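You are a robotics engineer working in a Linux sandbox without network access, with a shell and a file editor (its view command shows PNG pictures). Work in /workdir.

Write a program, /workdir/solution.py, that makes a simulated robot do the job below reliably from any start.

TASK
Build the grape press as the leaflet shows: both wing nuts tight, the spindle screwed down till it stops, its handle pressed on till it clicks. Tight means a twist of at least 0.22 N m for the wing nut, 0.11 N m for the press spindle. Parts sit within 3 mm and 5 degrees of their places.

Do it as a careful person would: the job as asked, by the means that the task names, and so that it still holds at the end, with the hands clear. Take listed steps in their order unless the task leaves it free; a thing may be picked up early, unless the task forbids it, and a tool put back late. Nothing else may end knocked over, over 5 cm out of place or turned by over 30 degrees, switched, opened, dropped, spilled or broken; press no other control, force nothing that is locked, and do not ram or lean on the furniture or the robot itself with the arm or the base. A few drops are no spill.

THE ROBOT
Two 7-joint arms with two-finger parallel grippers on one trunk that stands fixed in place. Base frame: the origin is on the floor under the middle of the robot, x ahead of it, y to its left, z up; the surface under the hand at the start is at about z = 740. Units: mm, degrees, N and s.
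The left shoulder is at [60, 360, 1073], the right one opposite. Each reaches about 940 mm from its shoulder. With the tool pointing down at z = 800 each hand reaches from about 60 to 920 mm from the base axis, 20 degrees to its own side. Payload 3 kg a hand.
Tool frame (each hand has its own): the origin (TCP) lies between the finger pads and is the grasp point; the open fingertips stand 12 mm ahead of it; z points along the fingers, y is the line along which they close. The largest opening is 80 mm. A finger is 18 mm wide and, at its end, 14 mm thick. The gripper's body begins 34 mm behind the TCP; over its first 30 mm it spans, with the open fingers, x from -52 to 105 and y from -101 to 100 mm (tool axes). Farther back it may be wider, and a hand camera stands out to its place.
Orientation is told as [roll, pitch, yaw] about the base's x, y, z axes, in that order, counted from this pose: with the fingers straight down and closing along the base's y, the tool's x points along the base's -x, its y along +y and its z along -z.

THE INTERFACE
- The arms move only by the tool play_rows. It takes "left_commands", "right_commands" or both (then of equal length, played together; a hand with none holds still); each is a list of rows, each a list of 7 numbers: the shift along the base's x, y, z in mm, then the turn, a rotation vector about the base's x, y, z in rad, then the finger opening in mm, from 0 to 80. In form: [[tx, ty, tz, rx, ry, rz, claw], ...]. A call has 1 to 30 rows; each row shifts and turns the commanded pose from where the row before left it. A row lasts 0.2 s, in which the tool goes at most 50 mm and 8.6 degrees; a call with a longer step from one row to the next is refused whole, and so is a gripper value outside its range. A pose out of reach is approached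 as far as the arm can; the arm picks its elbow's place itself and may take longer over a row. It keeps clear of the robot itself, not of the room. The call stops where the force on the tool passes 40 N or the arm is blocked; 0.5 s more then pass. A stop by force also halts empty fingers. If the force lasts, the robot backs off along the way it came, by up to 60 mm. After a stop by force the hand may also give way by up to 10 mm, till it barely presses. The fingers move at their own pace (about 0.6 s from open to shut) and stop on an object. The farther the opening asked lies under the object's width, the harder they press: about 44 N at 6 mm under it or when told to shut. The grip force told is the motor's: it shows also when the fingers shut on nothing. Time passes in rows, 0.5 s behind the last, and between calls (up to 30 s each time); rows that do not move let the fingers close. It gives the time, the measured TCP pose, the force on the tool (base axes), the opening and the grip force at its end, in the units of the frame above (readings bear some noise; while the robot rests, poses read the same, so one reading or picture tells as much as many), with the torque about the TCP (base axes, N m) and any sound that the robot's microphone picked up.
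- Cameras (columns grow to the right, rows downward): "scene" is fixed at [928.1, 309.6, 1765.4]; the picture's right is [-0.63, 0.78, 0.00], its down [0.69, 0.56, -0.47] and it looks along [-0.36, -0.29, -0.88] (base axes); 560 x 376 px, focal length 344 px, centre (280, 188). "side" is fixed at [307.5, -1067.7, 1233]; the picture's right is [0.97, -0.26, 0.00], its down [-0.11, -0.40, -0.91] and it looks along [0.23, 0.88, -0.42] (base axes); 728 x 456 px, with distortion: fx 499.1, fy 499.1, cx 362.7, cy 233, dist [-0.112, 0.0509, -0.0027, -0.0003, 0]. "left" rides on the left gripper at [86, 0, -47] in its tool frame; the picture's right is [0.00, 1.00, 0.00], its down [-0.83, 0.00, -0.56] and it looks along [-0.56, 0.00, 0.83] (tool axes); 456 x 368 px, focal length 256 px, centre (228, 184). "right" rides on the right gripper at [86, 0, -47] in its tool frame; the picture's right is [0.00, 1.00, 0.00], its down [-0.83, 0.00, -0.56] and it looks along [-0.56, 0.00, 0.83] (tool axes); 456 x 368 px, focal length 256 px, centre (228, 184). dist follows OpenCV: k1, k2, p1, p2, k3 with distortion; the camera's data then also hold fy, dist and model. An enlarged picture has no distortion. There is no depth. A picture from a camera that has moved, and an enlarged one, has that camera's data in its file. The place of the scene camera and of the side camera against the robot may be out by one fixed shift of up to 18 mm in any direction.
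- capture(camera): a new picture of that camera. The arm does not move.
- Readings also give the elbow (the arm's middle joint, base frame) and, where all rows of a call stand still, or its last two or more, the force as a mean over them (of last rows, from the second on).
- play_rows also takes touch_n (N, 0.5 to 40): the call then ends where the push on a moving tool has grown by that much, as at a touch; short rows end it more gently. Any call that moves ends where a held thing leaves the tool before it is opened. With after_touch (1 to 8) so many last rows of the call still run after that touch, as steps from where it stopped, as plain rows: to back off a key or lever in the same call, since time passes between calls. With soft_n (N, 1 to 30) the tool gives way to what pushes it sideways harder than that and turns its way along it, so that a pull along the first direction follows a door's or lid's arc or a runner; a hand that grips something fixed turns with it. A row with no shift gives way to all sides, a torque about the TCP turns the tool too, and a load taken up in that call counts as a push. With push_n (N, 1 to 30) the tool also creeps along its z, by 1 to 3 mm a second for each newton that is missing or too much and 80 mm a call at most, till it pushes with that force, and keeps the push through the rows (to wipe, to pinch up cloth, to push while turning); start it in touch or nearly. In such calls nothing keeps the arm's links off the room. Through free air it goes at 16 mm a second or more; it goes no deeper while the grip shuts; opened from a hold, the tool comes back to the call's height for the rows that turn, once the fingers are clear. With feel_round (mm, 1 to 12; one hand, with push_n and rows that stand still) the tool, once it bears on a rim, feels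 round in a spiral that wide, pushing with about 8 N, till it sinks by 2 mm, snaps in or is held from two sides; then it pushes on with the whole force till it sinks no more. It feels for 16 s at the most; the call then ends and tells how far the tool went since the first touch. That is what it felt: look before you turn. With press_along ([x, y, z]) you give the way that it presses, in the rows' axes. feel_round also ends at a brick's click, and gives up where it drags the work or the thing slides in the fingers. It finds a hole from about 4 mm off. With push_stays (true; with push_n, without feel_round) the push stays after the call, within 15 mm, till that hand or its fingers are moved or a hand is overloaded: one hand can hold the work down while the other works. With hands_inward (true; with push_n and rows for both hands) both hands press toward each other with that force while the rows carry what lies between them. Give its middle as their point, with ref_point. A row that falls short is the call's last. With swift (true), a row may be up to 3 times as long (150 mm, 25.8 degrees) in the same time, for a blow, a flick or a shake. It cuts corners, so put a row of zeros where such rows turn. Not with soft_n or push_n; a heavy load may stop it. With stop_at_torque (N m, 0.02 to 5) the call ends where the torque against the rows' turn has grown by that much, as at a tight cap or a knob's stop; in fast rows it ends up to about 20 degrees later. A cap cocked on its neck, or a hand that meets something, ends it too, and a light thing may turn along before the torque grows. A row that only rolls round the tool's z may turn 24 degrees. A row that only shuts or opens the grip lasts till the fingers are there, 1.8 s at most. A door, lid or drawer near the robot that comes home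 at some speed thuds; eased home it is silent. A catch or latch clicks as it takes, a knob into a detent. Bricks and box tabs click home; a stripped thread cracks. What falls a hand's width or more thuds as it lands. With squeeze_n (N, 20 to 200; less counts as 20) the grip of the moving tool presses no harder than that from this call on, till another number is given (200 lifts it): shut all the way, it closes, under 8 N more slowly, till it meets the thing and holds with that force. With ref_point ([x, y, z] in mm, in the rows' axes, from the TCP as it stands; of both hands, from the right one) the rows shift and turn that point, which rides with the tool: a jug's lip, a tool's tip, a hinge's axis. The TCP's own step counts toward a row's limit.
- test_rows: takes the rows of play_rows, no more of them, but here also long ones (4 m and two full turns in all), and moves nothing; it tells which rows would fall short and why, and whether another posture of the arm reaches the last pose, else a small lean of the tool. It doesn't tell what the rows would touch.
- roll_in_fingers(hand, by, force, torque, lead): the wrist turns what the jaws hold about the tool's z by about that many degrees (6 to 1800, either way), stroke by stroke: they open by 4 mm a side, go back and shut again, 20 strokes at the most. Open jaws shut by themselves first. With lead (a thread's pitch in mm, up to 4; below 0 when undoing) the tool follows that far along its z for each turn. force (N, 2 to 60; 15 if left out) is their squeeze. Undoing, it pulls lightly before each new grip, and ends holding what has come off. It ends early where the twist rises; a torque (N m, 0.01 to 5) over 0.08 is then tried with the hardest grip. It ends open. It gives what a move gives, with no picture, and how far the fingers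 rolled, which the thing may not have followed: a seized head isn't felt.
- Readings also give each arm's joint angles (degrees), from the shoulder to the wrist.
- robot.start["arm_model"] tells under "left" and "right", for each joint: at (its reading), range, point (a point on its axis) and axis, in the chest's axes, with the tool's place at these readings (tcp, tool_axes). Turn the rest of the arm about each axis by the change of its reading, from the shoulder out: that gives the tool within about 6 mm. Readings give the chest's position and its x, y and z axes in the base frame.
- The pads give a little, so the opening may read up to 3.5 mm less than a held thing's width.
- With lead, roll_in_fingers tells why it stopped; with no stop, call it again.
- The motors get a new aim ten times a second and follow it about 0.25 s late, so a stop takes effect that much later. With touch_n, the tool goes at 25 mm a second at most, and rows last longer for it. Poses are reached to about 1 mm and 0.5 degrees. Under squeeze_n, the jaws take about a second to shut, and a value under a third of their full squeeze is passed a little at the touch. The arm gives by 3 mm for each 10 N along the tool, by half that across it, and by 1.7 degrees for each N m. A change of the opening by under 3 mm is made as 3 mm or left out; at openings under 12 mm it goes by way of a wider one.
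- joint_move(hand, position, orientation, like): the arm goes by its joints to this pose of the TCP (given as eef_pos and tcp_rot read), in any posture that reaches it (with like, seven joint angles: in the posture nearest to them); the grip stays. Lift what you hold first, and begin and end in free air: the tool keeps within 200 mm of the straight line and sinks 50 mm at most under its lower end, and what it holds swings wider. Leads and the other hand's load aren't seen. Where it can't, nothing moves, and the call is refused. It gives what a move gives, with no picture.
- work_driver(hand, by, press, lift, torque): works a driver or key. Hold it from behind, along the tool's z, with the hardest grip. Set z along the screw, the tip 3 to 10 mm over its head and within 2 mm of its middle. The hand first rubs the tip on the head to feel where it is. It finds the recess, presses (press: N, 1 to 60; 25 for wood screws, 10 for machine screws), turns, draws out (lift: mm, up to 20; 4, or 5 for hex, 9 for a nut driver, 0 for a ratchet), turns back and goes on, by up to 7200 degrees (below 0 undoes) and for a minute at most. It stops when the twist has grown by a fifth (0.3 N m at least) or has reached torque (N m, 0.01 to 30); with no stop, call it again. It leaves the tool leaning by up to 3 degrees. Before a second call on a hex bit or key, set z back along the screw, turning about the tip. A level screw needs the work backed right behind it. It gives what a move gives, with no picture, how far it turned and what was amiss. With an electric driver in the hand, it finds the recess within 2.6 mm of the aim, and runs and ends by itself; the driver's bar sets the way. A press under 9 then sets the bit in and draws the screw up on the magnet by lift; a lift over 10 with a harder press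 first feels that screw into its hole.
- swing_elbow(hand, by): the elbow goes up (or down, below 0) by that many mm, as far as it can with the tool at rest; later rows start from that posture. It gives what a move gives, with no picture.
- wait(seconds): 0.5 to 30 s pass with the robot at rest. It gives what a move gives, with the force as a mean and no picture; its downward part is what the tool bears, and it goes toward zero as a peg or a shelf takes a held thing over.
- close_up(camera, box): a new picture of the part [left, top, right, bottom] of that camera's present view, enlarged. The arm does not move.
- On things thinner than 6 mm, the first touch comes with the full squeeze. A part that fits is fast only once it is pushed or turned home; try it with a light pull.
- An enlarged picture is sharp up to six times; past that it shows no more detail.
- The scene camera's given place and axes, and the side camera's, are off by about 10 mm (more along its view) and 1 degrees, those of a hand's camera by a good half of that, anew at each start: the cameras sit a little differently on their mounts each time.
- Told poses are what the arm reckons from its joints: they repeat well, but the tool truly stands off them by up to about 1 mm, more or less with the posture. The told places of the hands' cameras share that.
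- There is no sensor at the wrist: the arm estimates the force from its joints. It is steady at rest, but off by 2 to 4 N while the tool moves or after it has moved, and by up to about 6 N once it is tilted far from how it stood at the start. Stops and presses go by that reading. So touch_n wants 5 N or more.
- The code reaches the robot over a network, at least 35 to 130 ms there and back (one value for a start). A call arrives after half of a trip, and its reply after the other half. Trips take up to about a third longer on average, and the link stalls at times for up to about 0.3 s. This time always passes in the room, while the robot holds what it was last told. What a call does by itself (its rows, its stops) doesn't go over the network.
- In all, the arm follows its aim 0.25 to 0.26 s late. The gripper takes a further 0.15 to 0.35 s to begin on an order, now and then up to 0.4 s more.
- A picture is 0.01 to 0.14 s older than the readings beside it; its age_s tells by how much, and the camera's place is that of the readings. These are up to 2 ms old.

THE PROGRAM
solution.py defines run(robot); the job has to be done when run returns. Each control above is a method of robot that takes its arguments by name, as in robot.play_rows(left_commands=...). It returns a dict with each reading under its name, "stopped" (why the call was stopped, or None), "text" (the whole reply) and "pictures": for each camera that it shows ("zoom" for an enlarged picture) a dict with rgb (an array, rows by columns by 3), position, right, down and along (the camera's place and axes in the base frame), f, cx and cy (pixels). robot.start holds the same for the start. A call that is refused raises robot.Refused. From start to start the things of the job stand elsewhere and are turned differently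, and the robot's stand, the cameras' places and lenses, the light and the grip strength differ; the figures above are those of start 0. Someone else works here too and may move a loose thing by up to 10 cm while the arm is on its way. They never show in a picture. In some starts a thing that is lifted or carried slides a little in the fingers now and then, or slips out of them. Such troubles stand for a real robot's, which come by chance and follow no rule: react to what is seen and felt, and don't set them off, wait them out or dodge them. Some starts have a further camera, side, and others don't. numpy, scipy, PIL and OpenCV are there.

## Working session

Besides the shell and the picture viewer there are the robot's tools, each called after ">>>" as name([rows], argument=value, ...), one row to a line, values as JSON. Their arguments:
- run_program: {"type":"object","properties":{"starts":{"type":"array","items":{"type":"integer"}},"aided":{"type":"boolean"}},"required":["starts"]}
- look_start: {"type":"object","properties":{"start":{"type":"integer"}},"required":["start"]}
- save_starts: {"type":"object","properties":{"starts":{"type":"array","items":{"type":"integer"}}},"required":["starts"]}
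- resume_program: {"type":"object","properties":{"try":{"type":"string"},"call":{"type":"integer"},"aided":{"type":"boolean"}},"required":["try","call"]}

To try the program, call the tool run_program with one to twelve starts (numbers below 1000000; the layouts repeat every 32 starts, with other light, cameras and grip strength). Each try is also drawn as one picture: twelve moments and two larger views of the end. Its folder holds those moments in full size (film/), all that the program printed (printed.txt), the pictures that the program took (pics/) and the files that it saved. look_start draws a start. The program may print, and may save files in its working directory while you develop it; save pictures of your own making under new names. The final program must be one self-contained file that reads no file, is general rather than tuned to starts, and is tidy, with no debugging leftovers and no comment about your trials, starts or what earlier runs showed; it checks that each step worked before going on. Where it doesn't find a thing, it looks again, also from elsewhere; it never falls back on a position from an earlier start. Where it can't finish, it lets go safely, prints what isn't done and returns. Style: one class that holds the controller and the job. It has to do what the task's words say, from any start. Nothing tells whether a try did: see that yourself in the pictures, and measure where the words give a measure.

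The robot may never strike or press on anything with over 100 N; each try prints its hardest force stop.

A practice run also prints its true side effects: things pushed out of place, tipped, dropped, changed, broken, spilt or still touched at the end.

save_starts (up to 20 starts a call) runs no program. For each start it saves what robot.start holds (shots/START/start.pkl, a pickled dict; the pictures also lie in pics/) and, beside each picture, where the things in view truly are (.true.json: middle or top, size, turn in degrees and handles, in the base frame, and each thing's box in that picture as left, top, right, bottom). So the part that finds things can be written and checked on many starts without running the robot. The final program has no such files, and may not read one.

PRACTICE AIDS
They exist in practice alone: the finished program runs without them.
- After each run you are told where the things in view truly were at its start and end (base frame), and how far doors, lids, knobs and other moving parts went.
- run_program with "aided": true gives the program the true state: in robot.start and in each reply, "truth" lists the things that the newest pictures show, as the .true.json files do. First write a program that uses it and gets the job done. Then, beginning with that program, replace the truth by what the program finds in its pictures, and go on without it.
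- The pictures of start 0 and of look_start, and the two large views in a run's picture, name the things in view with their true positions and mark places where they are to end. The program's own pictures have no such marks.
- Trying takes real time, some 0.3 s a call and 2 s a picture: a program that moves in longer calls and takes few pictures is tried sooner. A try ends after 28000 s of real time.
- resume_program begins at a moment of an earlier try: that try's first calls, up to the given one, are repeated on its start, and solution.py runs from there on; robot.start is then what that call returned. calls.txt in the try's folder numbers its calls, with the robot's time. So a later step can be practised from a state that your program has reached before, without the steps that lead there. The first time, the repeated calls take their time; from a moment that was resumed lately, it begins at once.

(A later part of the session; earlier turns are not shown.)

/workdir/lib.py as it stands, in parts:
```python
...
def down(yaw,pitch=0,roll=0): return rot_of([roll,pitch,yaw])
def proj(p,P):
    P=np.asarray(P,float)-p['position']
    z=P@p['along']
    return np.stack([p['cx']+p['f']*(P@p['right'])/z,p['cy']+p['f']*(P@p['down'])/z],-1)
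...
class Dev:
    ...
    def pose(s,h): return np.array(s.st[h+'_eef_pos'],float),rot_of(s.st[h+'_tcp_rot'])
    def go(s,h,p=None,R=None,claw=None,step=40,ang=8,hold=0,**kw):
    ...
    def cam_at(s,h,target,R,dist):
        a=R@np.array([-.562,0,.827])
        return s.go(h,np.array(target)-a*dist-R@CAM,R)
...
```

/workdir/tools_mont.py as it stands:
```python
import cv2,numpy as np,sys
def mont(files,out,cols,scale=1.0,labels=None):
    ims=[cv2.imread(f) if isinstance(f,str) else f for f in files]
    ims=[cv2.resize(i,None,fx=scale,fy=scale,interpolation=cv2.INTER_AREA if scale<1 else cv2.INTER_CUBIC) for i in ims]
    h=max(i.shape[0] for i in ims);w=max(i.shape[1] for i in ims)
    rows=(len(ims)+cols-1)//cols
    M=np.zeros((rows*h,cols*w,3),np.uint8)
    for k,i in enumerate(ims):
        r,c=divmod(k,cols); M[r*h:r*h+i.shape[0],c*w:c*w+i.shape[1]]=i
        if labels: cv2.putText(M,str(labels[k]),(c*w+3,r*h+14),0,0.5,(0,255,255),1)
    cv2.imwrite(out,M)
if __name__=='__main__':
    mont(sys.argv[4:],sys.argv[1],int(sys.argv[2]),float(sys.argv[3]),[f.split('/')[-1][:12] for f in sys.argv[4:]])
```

View /workdir/tmp/m.png

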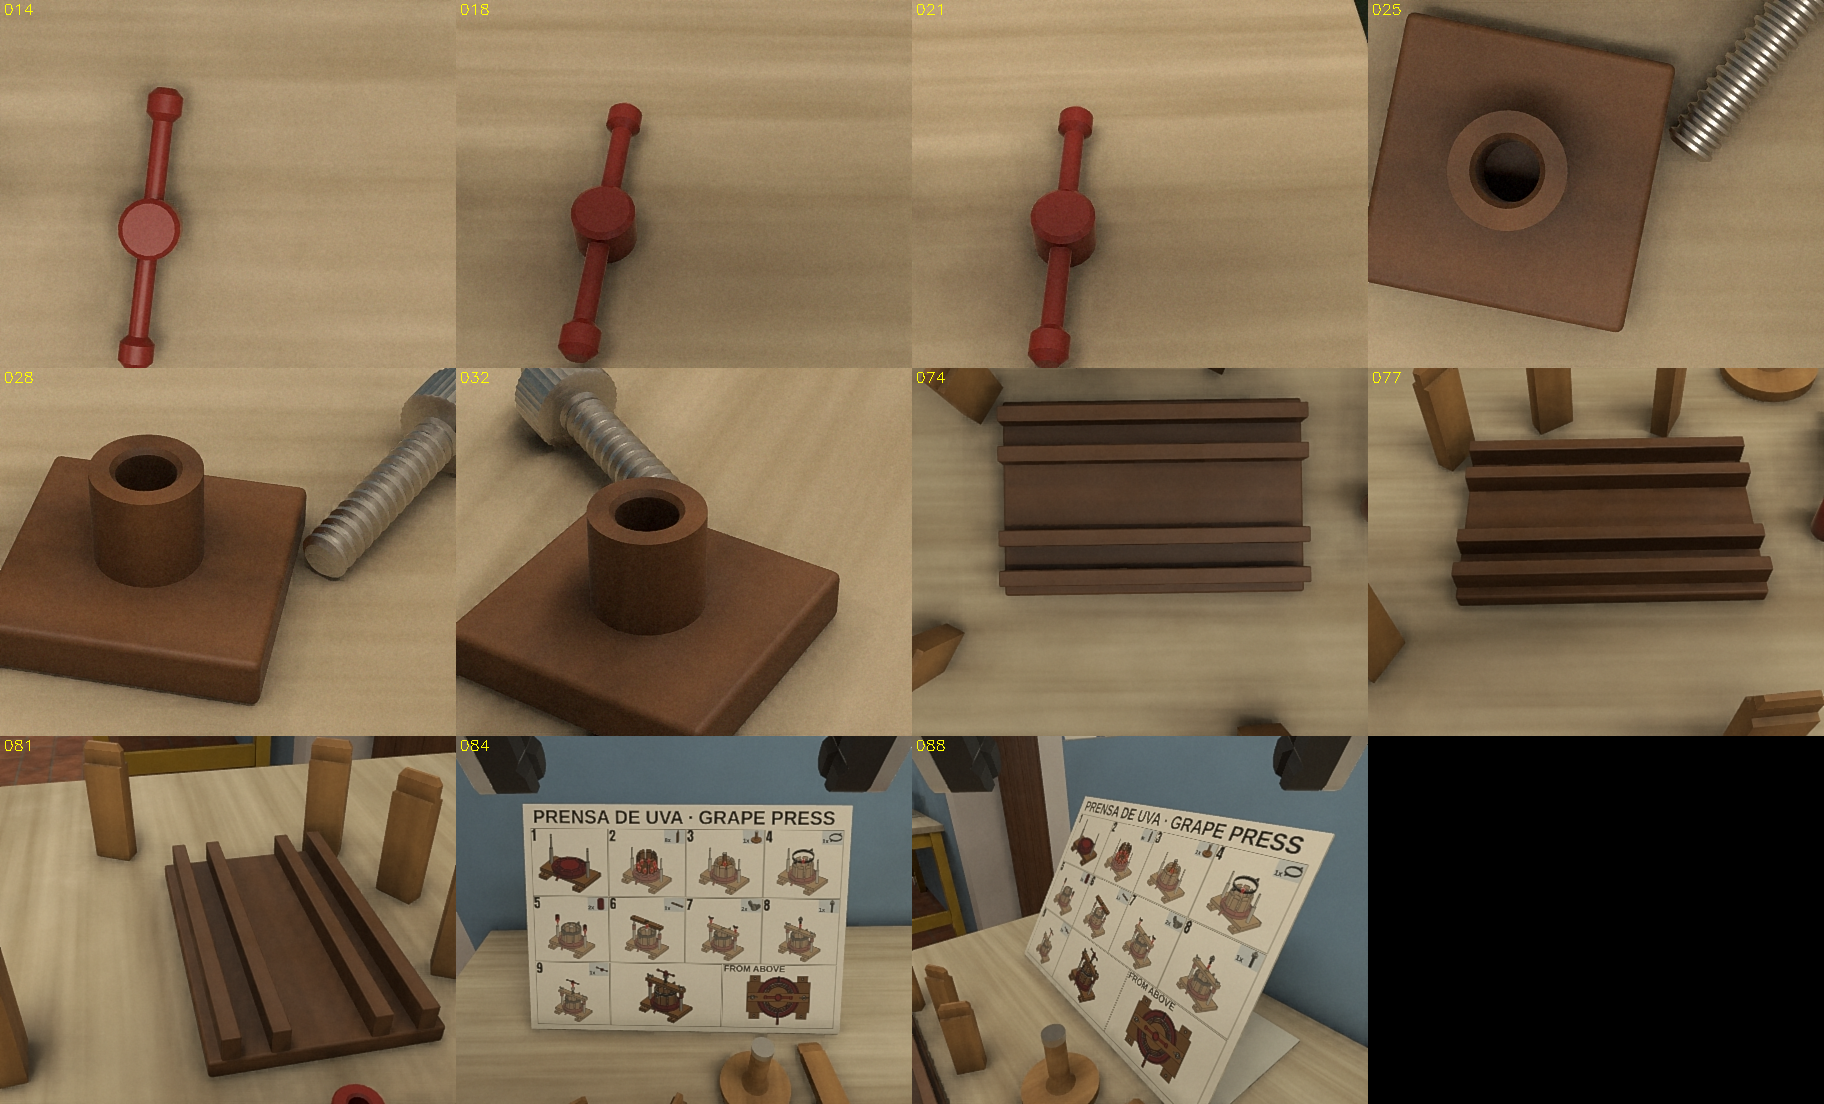

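View /workdir/tmp/m2.png

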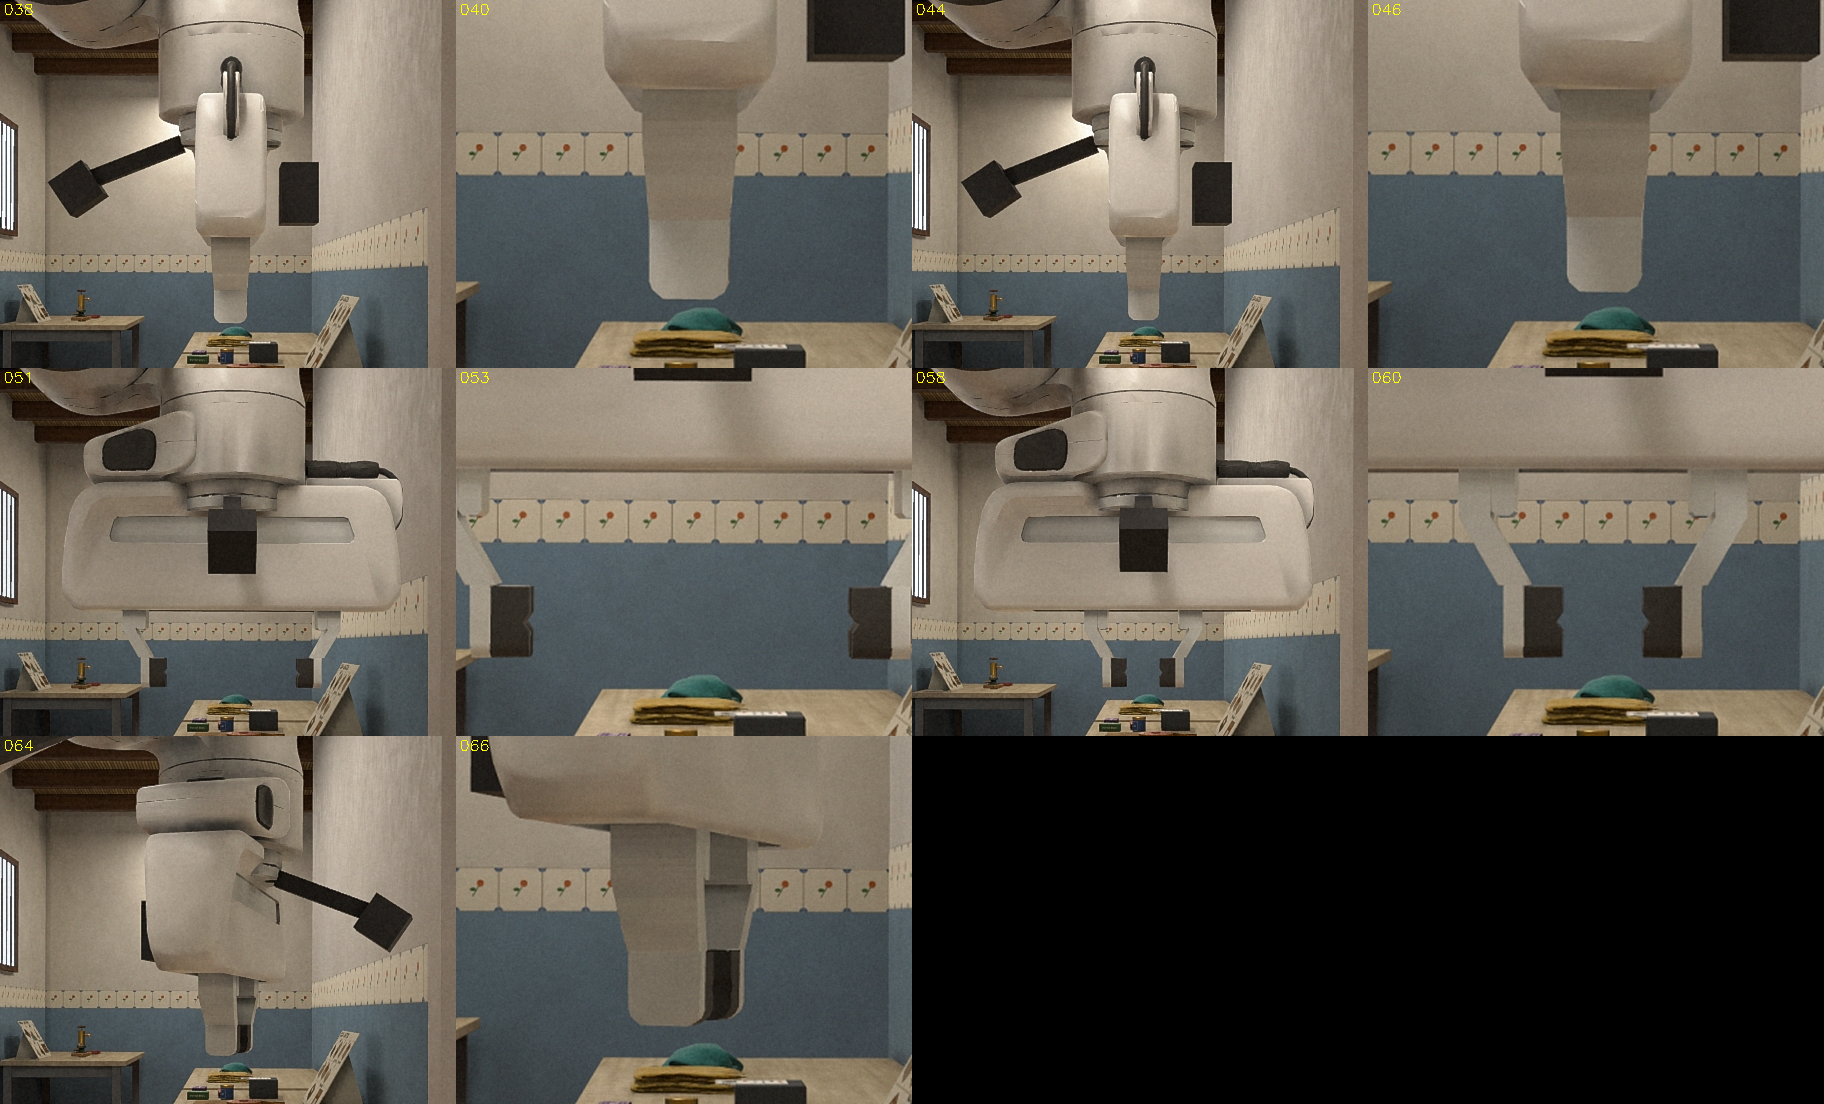

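```bash
cd /workdir; cut -c1-420 runs/007_start7/printed.txt | head -12; cat runs/007_start7/pics/014_zoom.json; cat runs/007_start7/pics/013_right.json; ls runs/007_start7/pics | head -30 | tr '\n' ' '
```

```text
[561.5, 332.9, 1150.2]
[552.0, 337.9, 1140.1] [0.0, 0.0, 0.0] 2.1
[541.5, 342.7, 1130.4] [0.0, 0.0, 0.0] 3.0
[531.8, 347.4, 1120.1] [0.0, 0.0, 0.0] 3.8
[521.4, 352.5, 1110.5] [0.0, 0.0, 0.0] 4.6
[521.3, 352.7, 1109.9] [0.0, 0.0, 0.0] 5.8
[521.3, 352.7, 1109.9] [0.0, 0.0, 0.0] 7.4
{'stopped': None, 'text': 'left hand would fall short: row 1 (row 1: the arm is stretched; short by 181.0 mm and 0.0 degrees; no clear posture reaches the last pose from here)', 'left hand would fall short': 'row 1 (row 1: the arm is stretched; short by 181.0 mm and 0.0 degrees; no clear posture reaches the last pose from here)', 'truth': [{'name': 'oak stave', 'centre': [615.0, 340.0, 787.0], 'size': [30.0, 14.0, 95
{'stopped': None, 'text': 'every row is in reach', 'every row is in reach': '', 'truth': [{'name': 'oak stave', 'centre': [615.0, 340.0, 787.0], 'size': [30.0, 14.0, 95.0], 'yaw': 154.0, 'tilt': 0, 'foot_top_z': [740.0, 835.0]}, {'name': 'oak stave', 'centre': [686.0, 163.0, 747.0], 'size': [30.0, 14.0, 95.0], 'yaw': -86.0, 'tilt': 90, 'foot_top_z': [740.0, 754.0]}, {'name': 'oak stave', 'centre': [361.0, 91.0, 787.0
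19.883737087249756
(array([ 500. , -129.4, 1119.8]), array([[-2.94304824e-03, -9.99992327e-01,  2.58525294e-03],
       [-5.62075673e-01,  3.79244846e-03,  8.27077116e-01],
{"position": [394.4, -385.3, 1050.1], "right": [0.0003, 1.0, 0.0042], "down": [1.0, -0.0003, 0.0007], "along": [0.0007, 0.0042, -1.0], "f": 787.5, "cx": 230.2, "cy": 183.2, "age_s": 0.105}{"position": [394.6, -385.7, 1049.8], "right": [0.0004, 1.0, 0.005], "down": [1.0, -0.0004, 0.0003], "along": [0.0003, 0.005, -1.0], "f": 256.3, "cx": 228.0, "cy": 184.0, "age_s": 0.095}000_left.json 000_left.png 000_right.json 000_right.png 000_scene.json 000_scene.png 000_side.json 000_side.png 013_right.json 013_right.png 014_zoom.json 014_zoom.png 017_right.json 017_right.png 018_zoom.json 018_zoom.png 020_right.json 020_right.png 021_zoom.json 021_zoom.png 024_right.json 024_right.png 025_zoom.json 025_zoom.png 027_right.json 027_right.png 028_zoom.json 028_zoom.png 031_right.json 031_right.png 
```

```bash
cd /workdir
cat > solution.py <<'E'
import sys; sys.path.insert(0,'/workdir')
from lib import *
import time
def run(robot):
    d=Dev(robot); out=[]
    def shot(h,P,half,tag):
        d.go(h,hold=2)
        p=robot.capture(camera=h)['pictures'][h]
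        for Pk,hk in zip(P,half):
            u,v=proj(p,Pk); dd=(np.array(Pk)-p['position'])@p['along']; w=hk*p['f']/dd
            box=[max(0,float(u-w*1.24)),max(0,float(v-w)),min(456,float(u+w*1.24)),min(368,float(v+w))]
            z=robot.close_up(camera=h,box=box)['pictures']['zoom']
            out.append(dict(z,hand=h,tag=tag,tcp=d.pose(h),q=d.st[h+'_joint angles']))
        out.append(dict(p,hand=h,tag=tag+'_full',tcp=d.pose(h),q=d.st[h+'_joint angles']))
    B=[515,75,810]
    d.go('right',[400,-550,1120])
    for h in('left','right'):
        ys=(-100,-50,0,50,100,150) if h=='left' else (100,50,0,-50,-100,-150)
        d.go(h,[450,75,1100],down(0))
        if h=='left': d.go(h,R=down(-50))
        for k,yaw in enumerate((-200,-150,-90,-30,20,70) if h=='left' else (110,60,0,-50,-110,-160)):
            if k==0: d.go(h,R=down(yaw/2))
            for pit,dist in ((0,330),(-12,400)) if k%2 else ((15,310),):
                d.cam_at(h,B,down(yaw,pit),dist); print(h,yaw,pit,np.round(d.pose(h)[0]),d.st[h+'_tcp_rot'],d.st[h+'_joint angles'])
                shot(h,[B,[515,75,795],[515,171,910],[515,-21,910]],[125,70,50,50],'base')
        d.go(h,[450,75,1100],down(-30))
        if h=='left':
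            for P,half,tag in (([615,340,787],60,'stave'),([680,246,781],55,'ram'),([507,234,758],25,'sleeve'),([480,400,760],120,'rack'),([361,91,787],60,'stave')):
                for yaw,pit in ((-80,-15),(0,-10),(60,-15)):
                    d.cam_at(h,P,down(yaw,pit),400); shot(h,[P],[half],tag)
            d.go(h,[400,550,1120],down(0))
        else:
            for P,half,tag in (([674,-89,748],85,'hoop'),([682,-359,751],50,'spindle'),([640,-310,755],50,'stand'),([501,-93,750],22,'nut'),([410,-168,752],110,'beam'),([385,-370,750],60,'handle')):
                for yaw,pit in ((-70,-15),(0,0),(70,-15),(20,25)):
                    d.cam_at(h,P,down(yaw,pit),410 if pit<0 else 350); shot(h,[P],[half],tag)
    pickle.dump(out,open('/workdir/tmp/calib7.pkl','wb'))
E
```

```text
(no output)
```

>>> run_program(starts=[7], aided=true)

```text
start 7: the program ran to its end; ended at 254 s after 291 calls; force stops 0; side effects: none; picture: runs/008_start7/film.png
truly, at the start (base frame, mm): oak stave middle [615.0, 340.0, 787.0], turned 154.0 degrees; oak stave middle [686.0, 163.0, 747.0], turned -86.0 degrees; oak stave middle [361.0, 91.0, 787.0], turned 12.0 degrees; oak stave middle [341.0, 171.0, 787.0], turned -69.0 degrees; oak stave middle [581.0, 504.0, 787.0], turned -31.0 degrees; oak stave middle [617.0, 431.0, 787.0], turned 121.0 degrees; oak stave middle [352.0, 316.0, 787.0], turned -85.0 degrees; oak stave middle [413.0, 530.0, 787.0], turned -28.0 degrees; wooden ram middle [680.0, 246.0, 781.0], turned -4.0 degrees; iron hoop middle [674.0, -89.0, 748.0], turned 117.0 degrees; spacer sleeve middle [507.0, 234.0, 758.0], turned -67.0 degrees; spacer sleeve middle [396.0, 17.0, 758.0], turned -176.0 degrees; oak crossbeam middle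 [410.0, -168.0, 752.0], turned -101.0 degrees; wing nut middle [501.0, -93.0, 750.0], turned 124.0 degrees; wing nut middle [347.0, -7.0, 750.0], turned -50.0 degrees; press spindle middle [682.0, -359.0, 751.0], turned -150.0 degrees
truly, at the end (base frame, mm): oak stave middle [615.0, 340.0, 787.0], turned 154.0 degrees; oak stave middle [686.0, 163.0, 747.0], turned -86.0 degrees; oak stave middle [361.0, 91.0, 787.0], turned 12.0 degrees; oak stave middle [341.0, 171.0, 787.0], turned -69.0 degrees; oak stave middle [581.0, 504.0, 787.0], turned -31.0 degrees; oak stave middle [617.0, 431.0, 787.0], turned 121.0 degrees; oak stave middle [352.0, 316.0, 787.0], turned -85.0 degrees; oak stave middle [413.0, 530.0, 787.0], turned -28.0 degrees; wooden ram middle [680.0, 246.0, 781.0], turned -4.0 degrees; iron hoop middle [674.0, -89.0, 748.0], turned 117.0 degrees; spacer sleeve middle [507.0, 234.0, 758.0], turned -67.0 degrees; spacer sleeve middle [396.0, 17.0, 758.0], turned -176.0 degrees; oak crossbeam middle [410.0, -168.0, 752.0], turned -101.0 degrees; wing nut middle [501.0, -93.0, 750.0], turned 124.0 degrees; wing nut middle [347.0, -7.0, 750.0], turned -50.0 degrees; press spindle middle [682.0, -359.0, 751.0], turned -150.0 degrees
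left -200 15 [ 543.   65. 1035.] [0.1, 14.8, 160.0] [24.8, -0.7, 7.0, 129.6, -4.7, 36.8, -164.8]
left -150 0 [ 603.  124. 1035.] [-0.1, -0.2, -149.9] [21.0, 9.4, 2.6, 111.8, -0.4, 58.9, -126.2]
left -150 -12 [ 684.  172. 1059.] [0.0, -12.0, -150.1] [13.4, 24.3, 1.2, 85.4, 8.1, 79.1, -137.7]
left -90 15 [ 515.  106. 1035.] [0.3, 15.2, -89.8] [30.3, 2.0, 3.0, 120.4, -14.1, 66.4, -49.9]
left -30 0 [ 428.  124. 1036.] [0.0, -0.1, -29.6] [27.8, -16.7, 4.7, 142.3, 1.6, 54.2, 1.7]
left -30 -12 [ 346.  172. 1059.] [-0.1, -12.5, -30.2] [31.0, -45.0, 2.6, 163.8, 1.8, 48.6, 1.8]
left 20 15 [ 485.   64. 1035.] [0.3, 15.1, 20.5] [23.5, 2.5, 7.5, 119.6, 12.2, 68.1, 46.0]
left 70 0 [ 481.  -18. 1036.] [0.2, 0.1, 69.9] [30.7, 5.2, 11.4, 117.5, -1.0, 57.6, 112.6]
left 70 -12 [ 448. -109. 1058.] [-0.1, -12.3, 69.9] [90.8, 19.3, -42.4, 99.9, 2.3, 71.6, 118.4]
right 110 15 [ 526.   46. 1035.] [0.2, 15.1, 110.3] [19.5, 19.8, 28.9, 99.3, -23.9, 72.3, -53.6]
right 60 0 [ 466.  -11. 1035.] [0.1, 0.0, 59.7] [14.2, 0.1, 26.5, 124.0, 0.0, 55.9, -19.1]
right 60 -12 [ 417.  -94. 1059.] [-0.1, -12.7, 60.1] [16.2, -23.7, 18.8, 147.0, 18.3, 45.3, -37.6]
right 0 15 [ 485.   75. 1035.] [-0.4, 15.1, -0.5] [17.2, 21.0, 29.3, 97.2, 0.5, 75.1, 46.2]
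right -50 0 [ 451.  151. 1036.] [0.0, 0.0, -50.1] [32.2, 19.5, 23.0, 99.3, -8.4, 62.8, 108.0]
right -50 -12 [ 391.  223. 1058.] [0.0, -12.1, -49.8] [57.6, 25.6, 7.3, 84.5, -14.6, 75.6, 118.5]
right -110 15 [ 526.  105. 1035.] [-0.2, 14.8, -110.1] [108.3, 47.1, -81.2, 104.4, 62.4, 66.3, 118.8]
right -160 0 [ 532.  106. 1035.] [-0.3, 13.6, -114.7] [106.1, 77.8, -100.6, 101.0, 88.0, 91.6, 118.7]
right -160 -12 [ 533.  105. 1035.] [-0.5, 13.6, -114.7] [106.1, 77.7, -100.5, 101.0, 88.1, 91.7, 118.7]
```

```bash
cd /workdir; mkdir -p src; cat > src/a_geom.py <<'E'
from types import SimpleNamespace as Item

import cv2
import numpy as np
from scipy import ndimage
from scipy.spatial import ConvexHull, cKDTree
from scipy.spatial.transform import Rotation

# Rigid frames are 4 x 4 matrices; lengths are in mm, angles in degrees.


def shift(x, y=0.0, z=0.0):
    frame = np.eye(4)
    frame[:3, 3] = x if np.ndim(x) else (x, y, z)
    return frame


def spin(rotvec):
    frame = np.eye(4)
    frame[:3, :3] = Rotation.from_rotvec(rotvec).as_matrix()
    return frame


def turn(axis, degrees):
    return spin(np.radians(degrees) * np.eye(3)["xyz".index(axis)])


def inverse(frame):
    back = np.eye(4)
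    back[:3, :3] = frame[:3, :3].T
    back[:3, 3] = -frame[:3, :3].T @ frame[:3, 3]
    return back


def carry(frame, points):
    return np.asarray(points, float) @ frame[:3, :3].T + frame[:3, 3]


def rotvec_of(frame):
    return Rotation.from_matrix(frame[:3, :3]).as_rotvec()


def angle_between(a, b):
    return np.degrees(np.linalg.norm(rotvec_of(a @ inverse(b))))


def tilt_of(frame):
    return np.degrees(np.arccos(np.clip(frame[2, 2], -1, 1)))


def heading(vector):
    return np.degrees(np.arctan2(vector[1], vector[0]))


def unit(vectors):
    vectors = np.asarray(vectors, float)
    return vectors / np.maximum(np.linalg.norm(vectors, axis=-1, keepdims=True), 1e-9)


def wrap(degrees, period=360.0):
    return (degrees + period / 2) % period - period / 2


def nudged(frame, change, pivot):
    """The frame shifted by change[:3] and turned by change[3:] (rad) about a point."""
    return shift(pivot + change[:3]) @ spin(change[3:]) @ shift(-pivot) @ frame


# Shapes are unions of convex solids.  They carry samples of the edges that a camera can
# see (place, direction and the normals of the two faces that meet there).


def edge_samples(start, end, normal_a, normal_b, spacing, soft=False, lift=0.0):
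    start, end = np.asarray(start, float), np.asarray(end, float)
    length = np.linalg.norm(end - start)
    count = max(1, round(length / spacing))
    rows = np.empty((count, 15))
    rows[:, 0:3] = start + ((np.arange(count) + 0.5) / count)[:, None] * (end - start)
    rows[:, 3:] = *unit(end - start), *unit(normal_a), *unit(normal_b), soft, lift, length / count
    return rows


def solid(points, paint, spacing=3.0, drawn=True):
    hull = ConvexHull(points)
    planes = hull.equations
    edges = [np.empty((0, 15))]
    for a, neighbours in enumerate(hull.neighbors if drawn else ()):
        for b in neighbours[neighbours > a]:
            cosine = planes[a, :3] @ planes[b, :3]
            if cosine < 0.9999:
                ends = hull.points[np.intersect1d(hull.simplices[a], hull.simplices[b])]
                edges.append(edge_samples(*ends, planes[a, :3], planes[b, :3], spacing, cosine > 0.95))
    return Item(corners=hull.points[hull.vertices], faces=hull.points[hull.simplices], paint=paint,
                planes=np.unique(np.round(planes, 4) + 0.0, axis=0), edges=np.vstack(edges))


def slab(*levels):
    """Corners of a stack of rectangles, each given as (half x, half y, z)."""
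    return np.array([(i * x, j * y, z) for x, y, z in levels for i in (-1, 1) for j in (-1, 1)], float)


def lathe(*levels, sides=24):
    """Corners of a stack of circles, each given as (radius, z)."""
    angles = np.arange(sides) * 2 * np.pi / sides
    return np.vstack([np.c_[r * np.cos(angles), r * np.sin(angles), np.full(sides, z)] for r, z in levels])


def outline(corners, paint, spacing=3.0, wall=None, lift=0.0):
    """The rim of a hole in a level face; with wall, a lower rim that shows where its wall does."""
    corners = np.asarray(corners, float)
    edges = []
    for start, end in zip(corners, np.roll(corners, -1, axis=0)):
        inward = unit(corners.mean(0) - (start + end) / 2)
        normal = (0, 0, 1) if wall is None else inward * wall + (0, 0, 1 - abs(wall))
        edges.append(edge_samples(start, end, normal, normal, spacing, lift=lift))
    return Item(corners=None, paint=paint, edges=np.vstack(edges))


def skin(pieces, spacing):
    """Points that cover the faces of the solids."""
    points = []
    for piece in pieces:
        for face in piece.faces:
            steps = int(np.linalg.norm(face - np.roll(face, 1, axis=0), axis=1).max() / spacing) + 2
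            i, j = np.triu_indices(steps + 1)
            points.append(np.c_[i, j - i, steps - j] @ face / steps)
    points = np.vstack(points)
    corners = np.vstack([piece.corners for piece in pieces])
    _, first = np.unique(np.round(points / spacing), axis=0, return_index=True)
    return np.vstack([points[first], corners])


def shape(*pieces, spacing=3.0):
    solids = [piece for piece in pieces if piece.corners is not None]
    corners = np.vstack([piece.corners for piece in solids])
    middle = (corners.min(0) + corners.max(0)) / 2
    return Item(solids=solids, corners=corners, middle=middle, skin=skin(solids, spacing),
                radius=np.linalg.norm(corners - middle, axis=1).max(),
                edges=np.vstack([piece.edges for piece in pieces]),
                paint=np.concatenate([np.full(len(piece.edges), piece.paint) for piece in pieces]),
                planes=np.vstack([piece.planes for piece in solids]),
                starts=np.cumsum([0] + [len(piece.planes) for piece in solids])[:-1])


def hidden_by(body, points, eye):
    """Which points (in the shape's frame) the shape hides from the eye."""
    normals, offsets = body.planes[:, :3], body.planes[:, 3]
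    outside = points @ normals.T + offsets + 0.25
    rate = (eye - points) @ normals.T
    crossing = -outside / np.where(np.abs(rate) < 1e-6, 1e-6, rate)
    enters = np.maximum.reduceat(np.where(rate < -1e-6, crossing, 0.0), body.starts, axis=1)
    leaves = np.minimum.reduceat(np.where(rate < -1e-6, 1.0, crossing), body.starts, axis=1)
    return (np.maximum(enters, 0) < np.minimum(leaves, 1)).any(axis=1)


def depth_in(body, points):
    """How deep points (in the shape's frame) lie inside the shape; below zero outside it."""
    outside = points @ body.planes[:, :3].T + body.planes[:, 3]
    return -np.maximum.reduceat(outside, body.starts, axis=1).min(axis=1)
E
cat > tmp/col.py <<'E'
import cv2,numpy as np,pickle,sys
sys.path.insert(0,'/workdir')
from tools_mont import mont
ims=[]
for i,c in ((0,'right'),(1,'right'),(4,'left'),(6,'left'),(3,'right')):
    s=pickle.load(open(f'/workdir/shots/{i}/start.pkl','rb'))
    rgb=s['pictures'][c]['rgb']
    L=np.log(cv2.GaussianBlur(rgb.astype(np.float32),(0,0),0.8)+4)
    a=L[...,0]-L[...,1]; b=L[...,2]-L[...,1]
    m=(rgb[...,1]>100)&(a>0)&(a<0.3)&(b<-0.1)
    a0,b0=np.median(a[m]),np.median(b[m]); print(i,a0,b0)
    ims+= [rgb[...,::-1].copy(),cv2.applyColorMap(np.clip((a-a0)*300+100,0,255).astype(np.uint8),cv2.COLORMAP_TURBO),cv2.applyColorMap(np.clip((b-b0)*300+160,0,255).astype(np.uint8),cv2.COLORMAP_TURBO)]
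mont(ims,'/workdir/tmp/m.png',3,0.9)
E
python3 tmp/col.py
```

```text
0 0.1098423 -0.19907475
1 0.011467457 -0.1663537
4 0.13011837 -0.23953104
6 0.16389799 -0.23275423
3 0.14366317 -0.2710073
```

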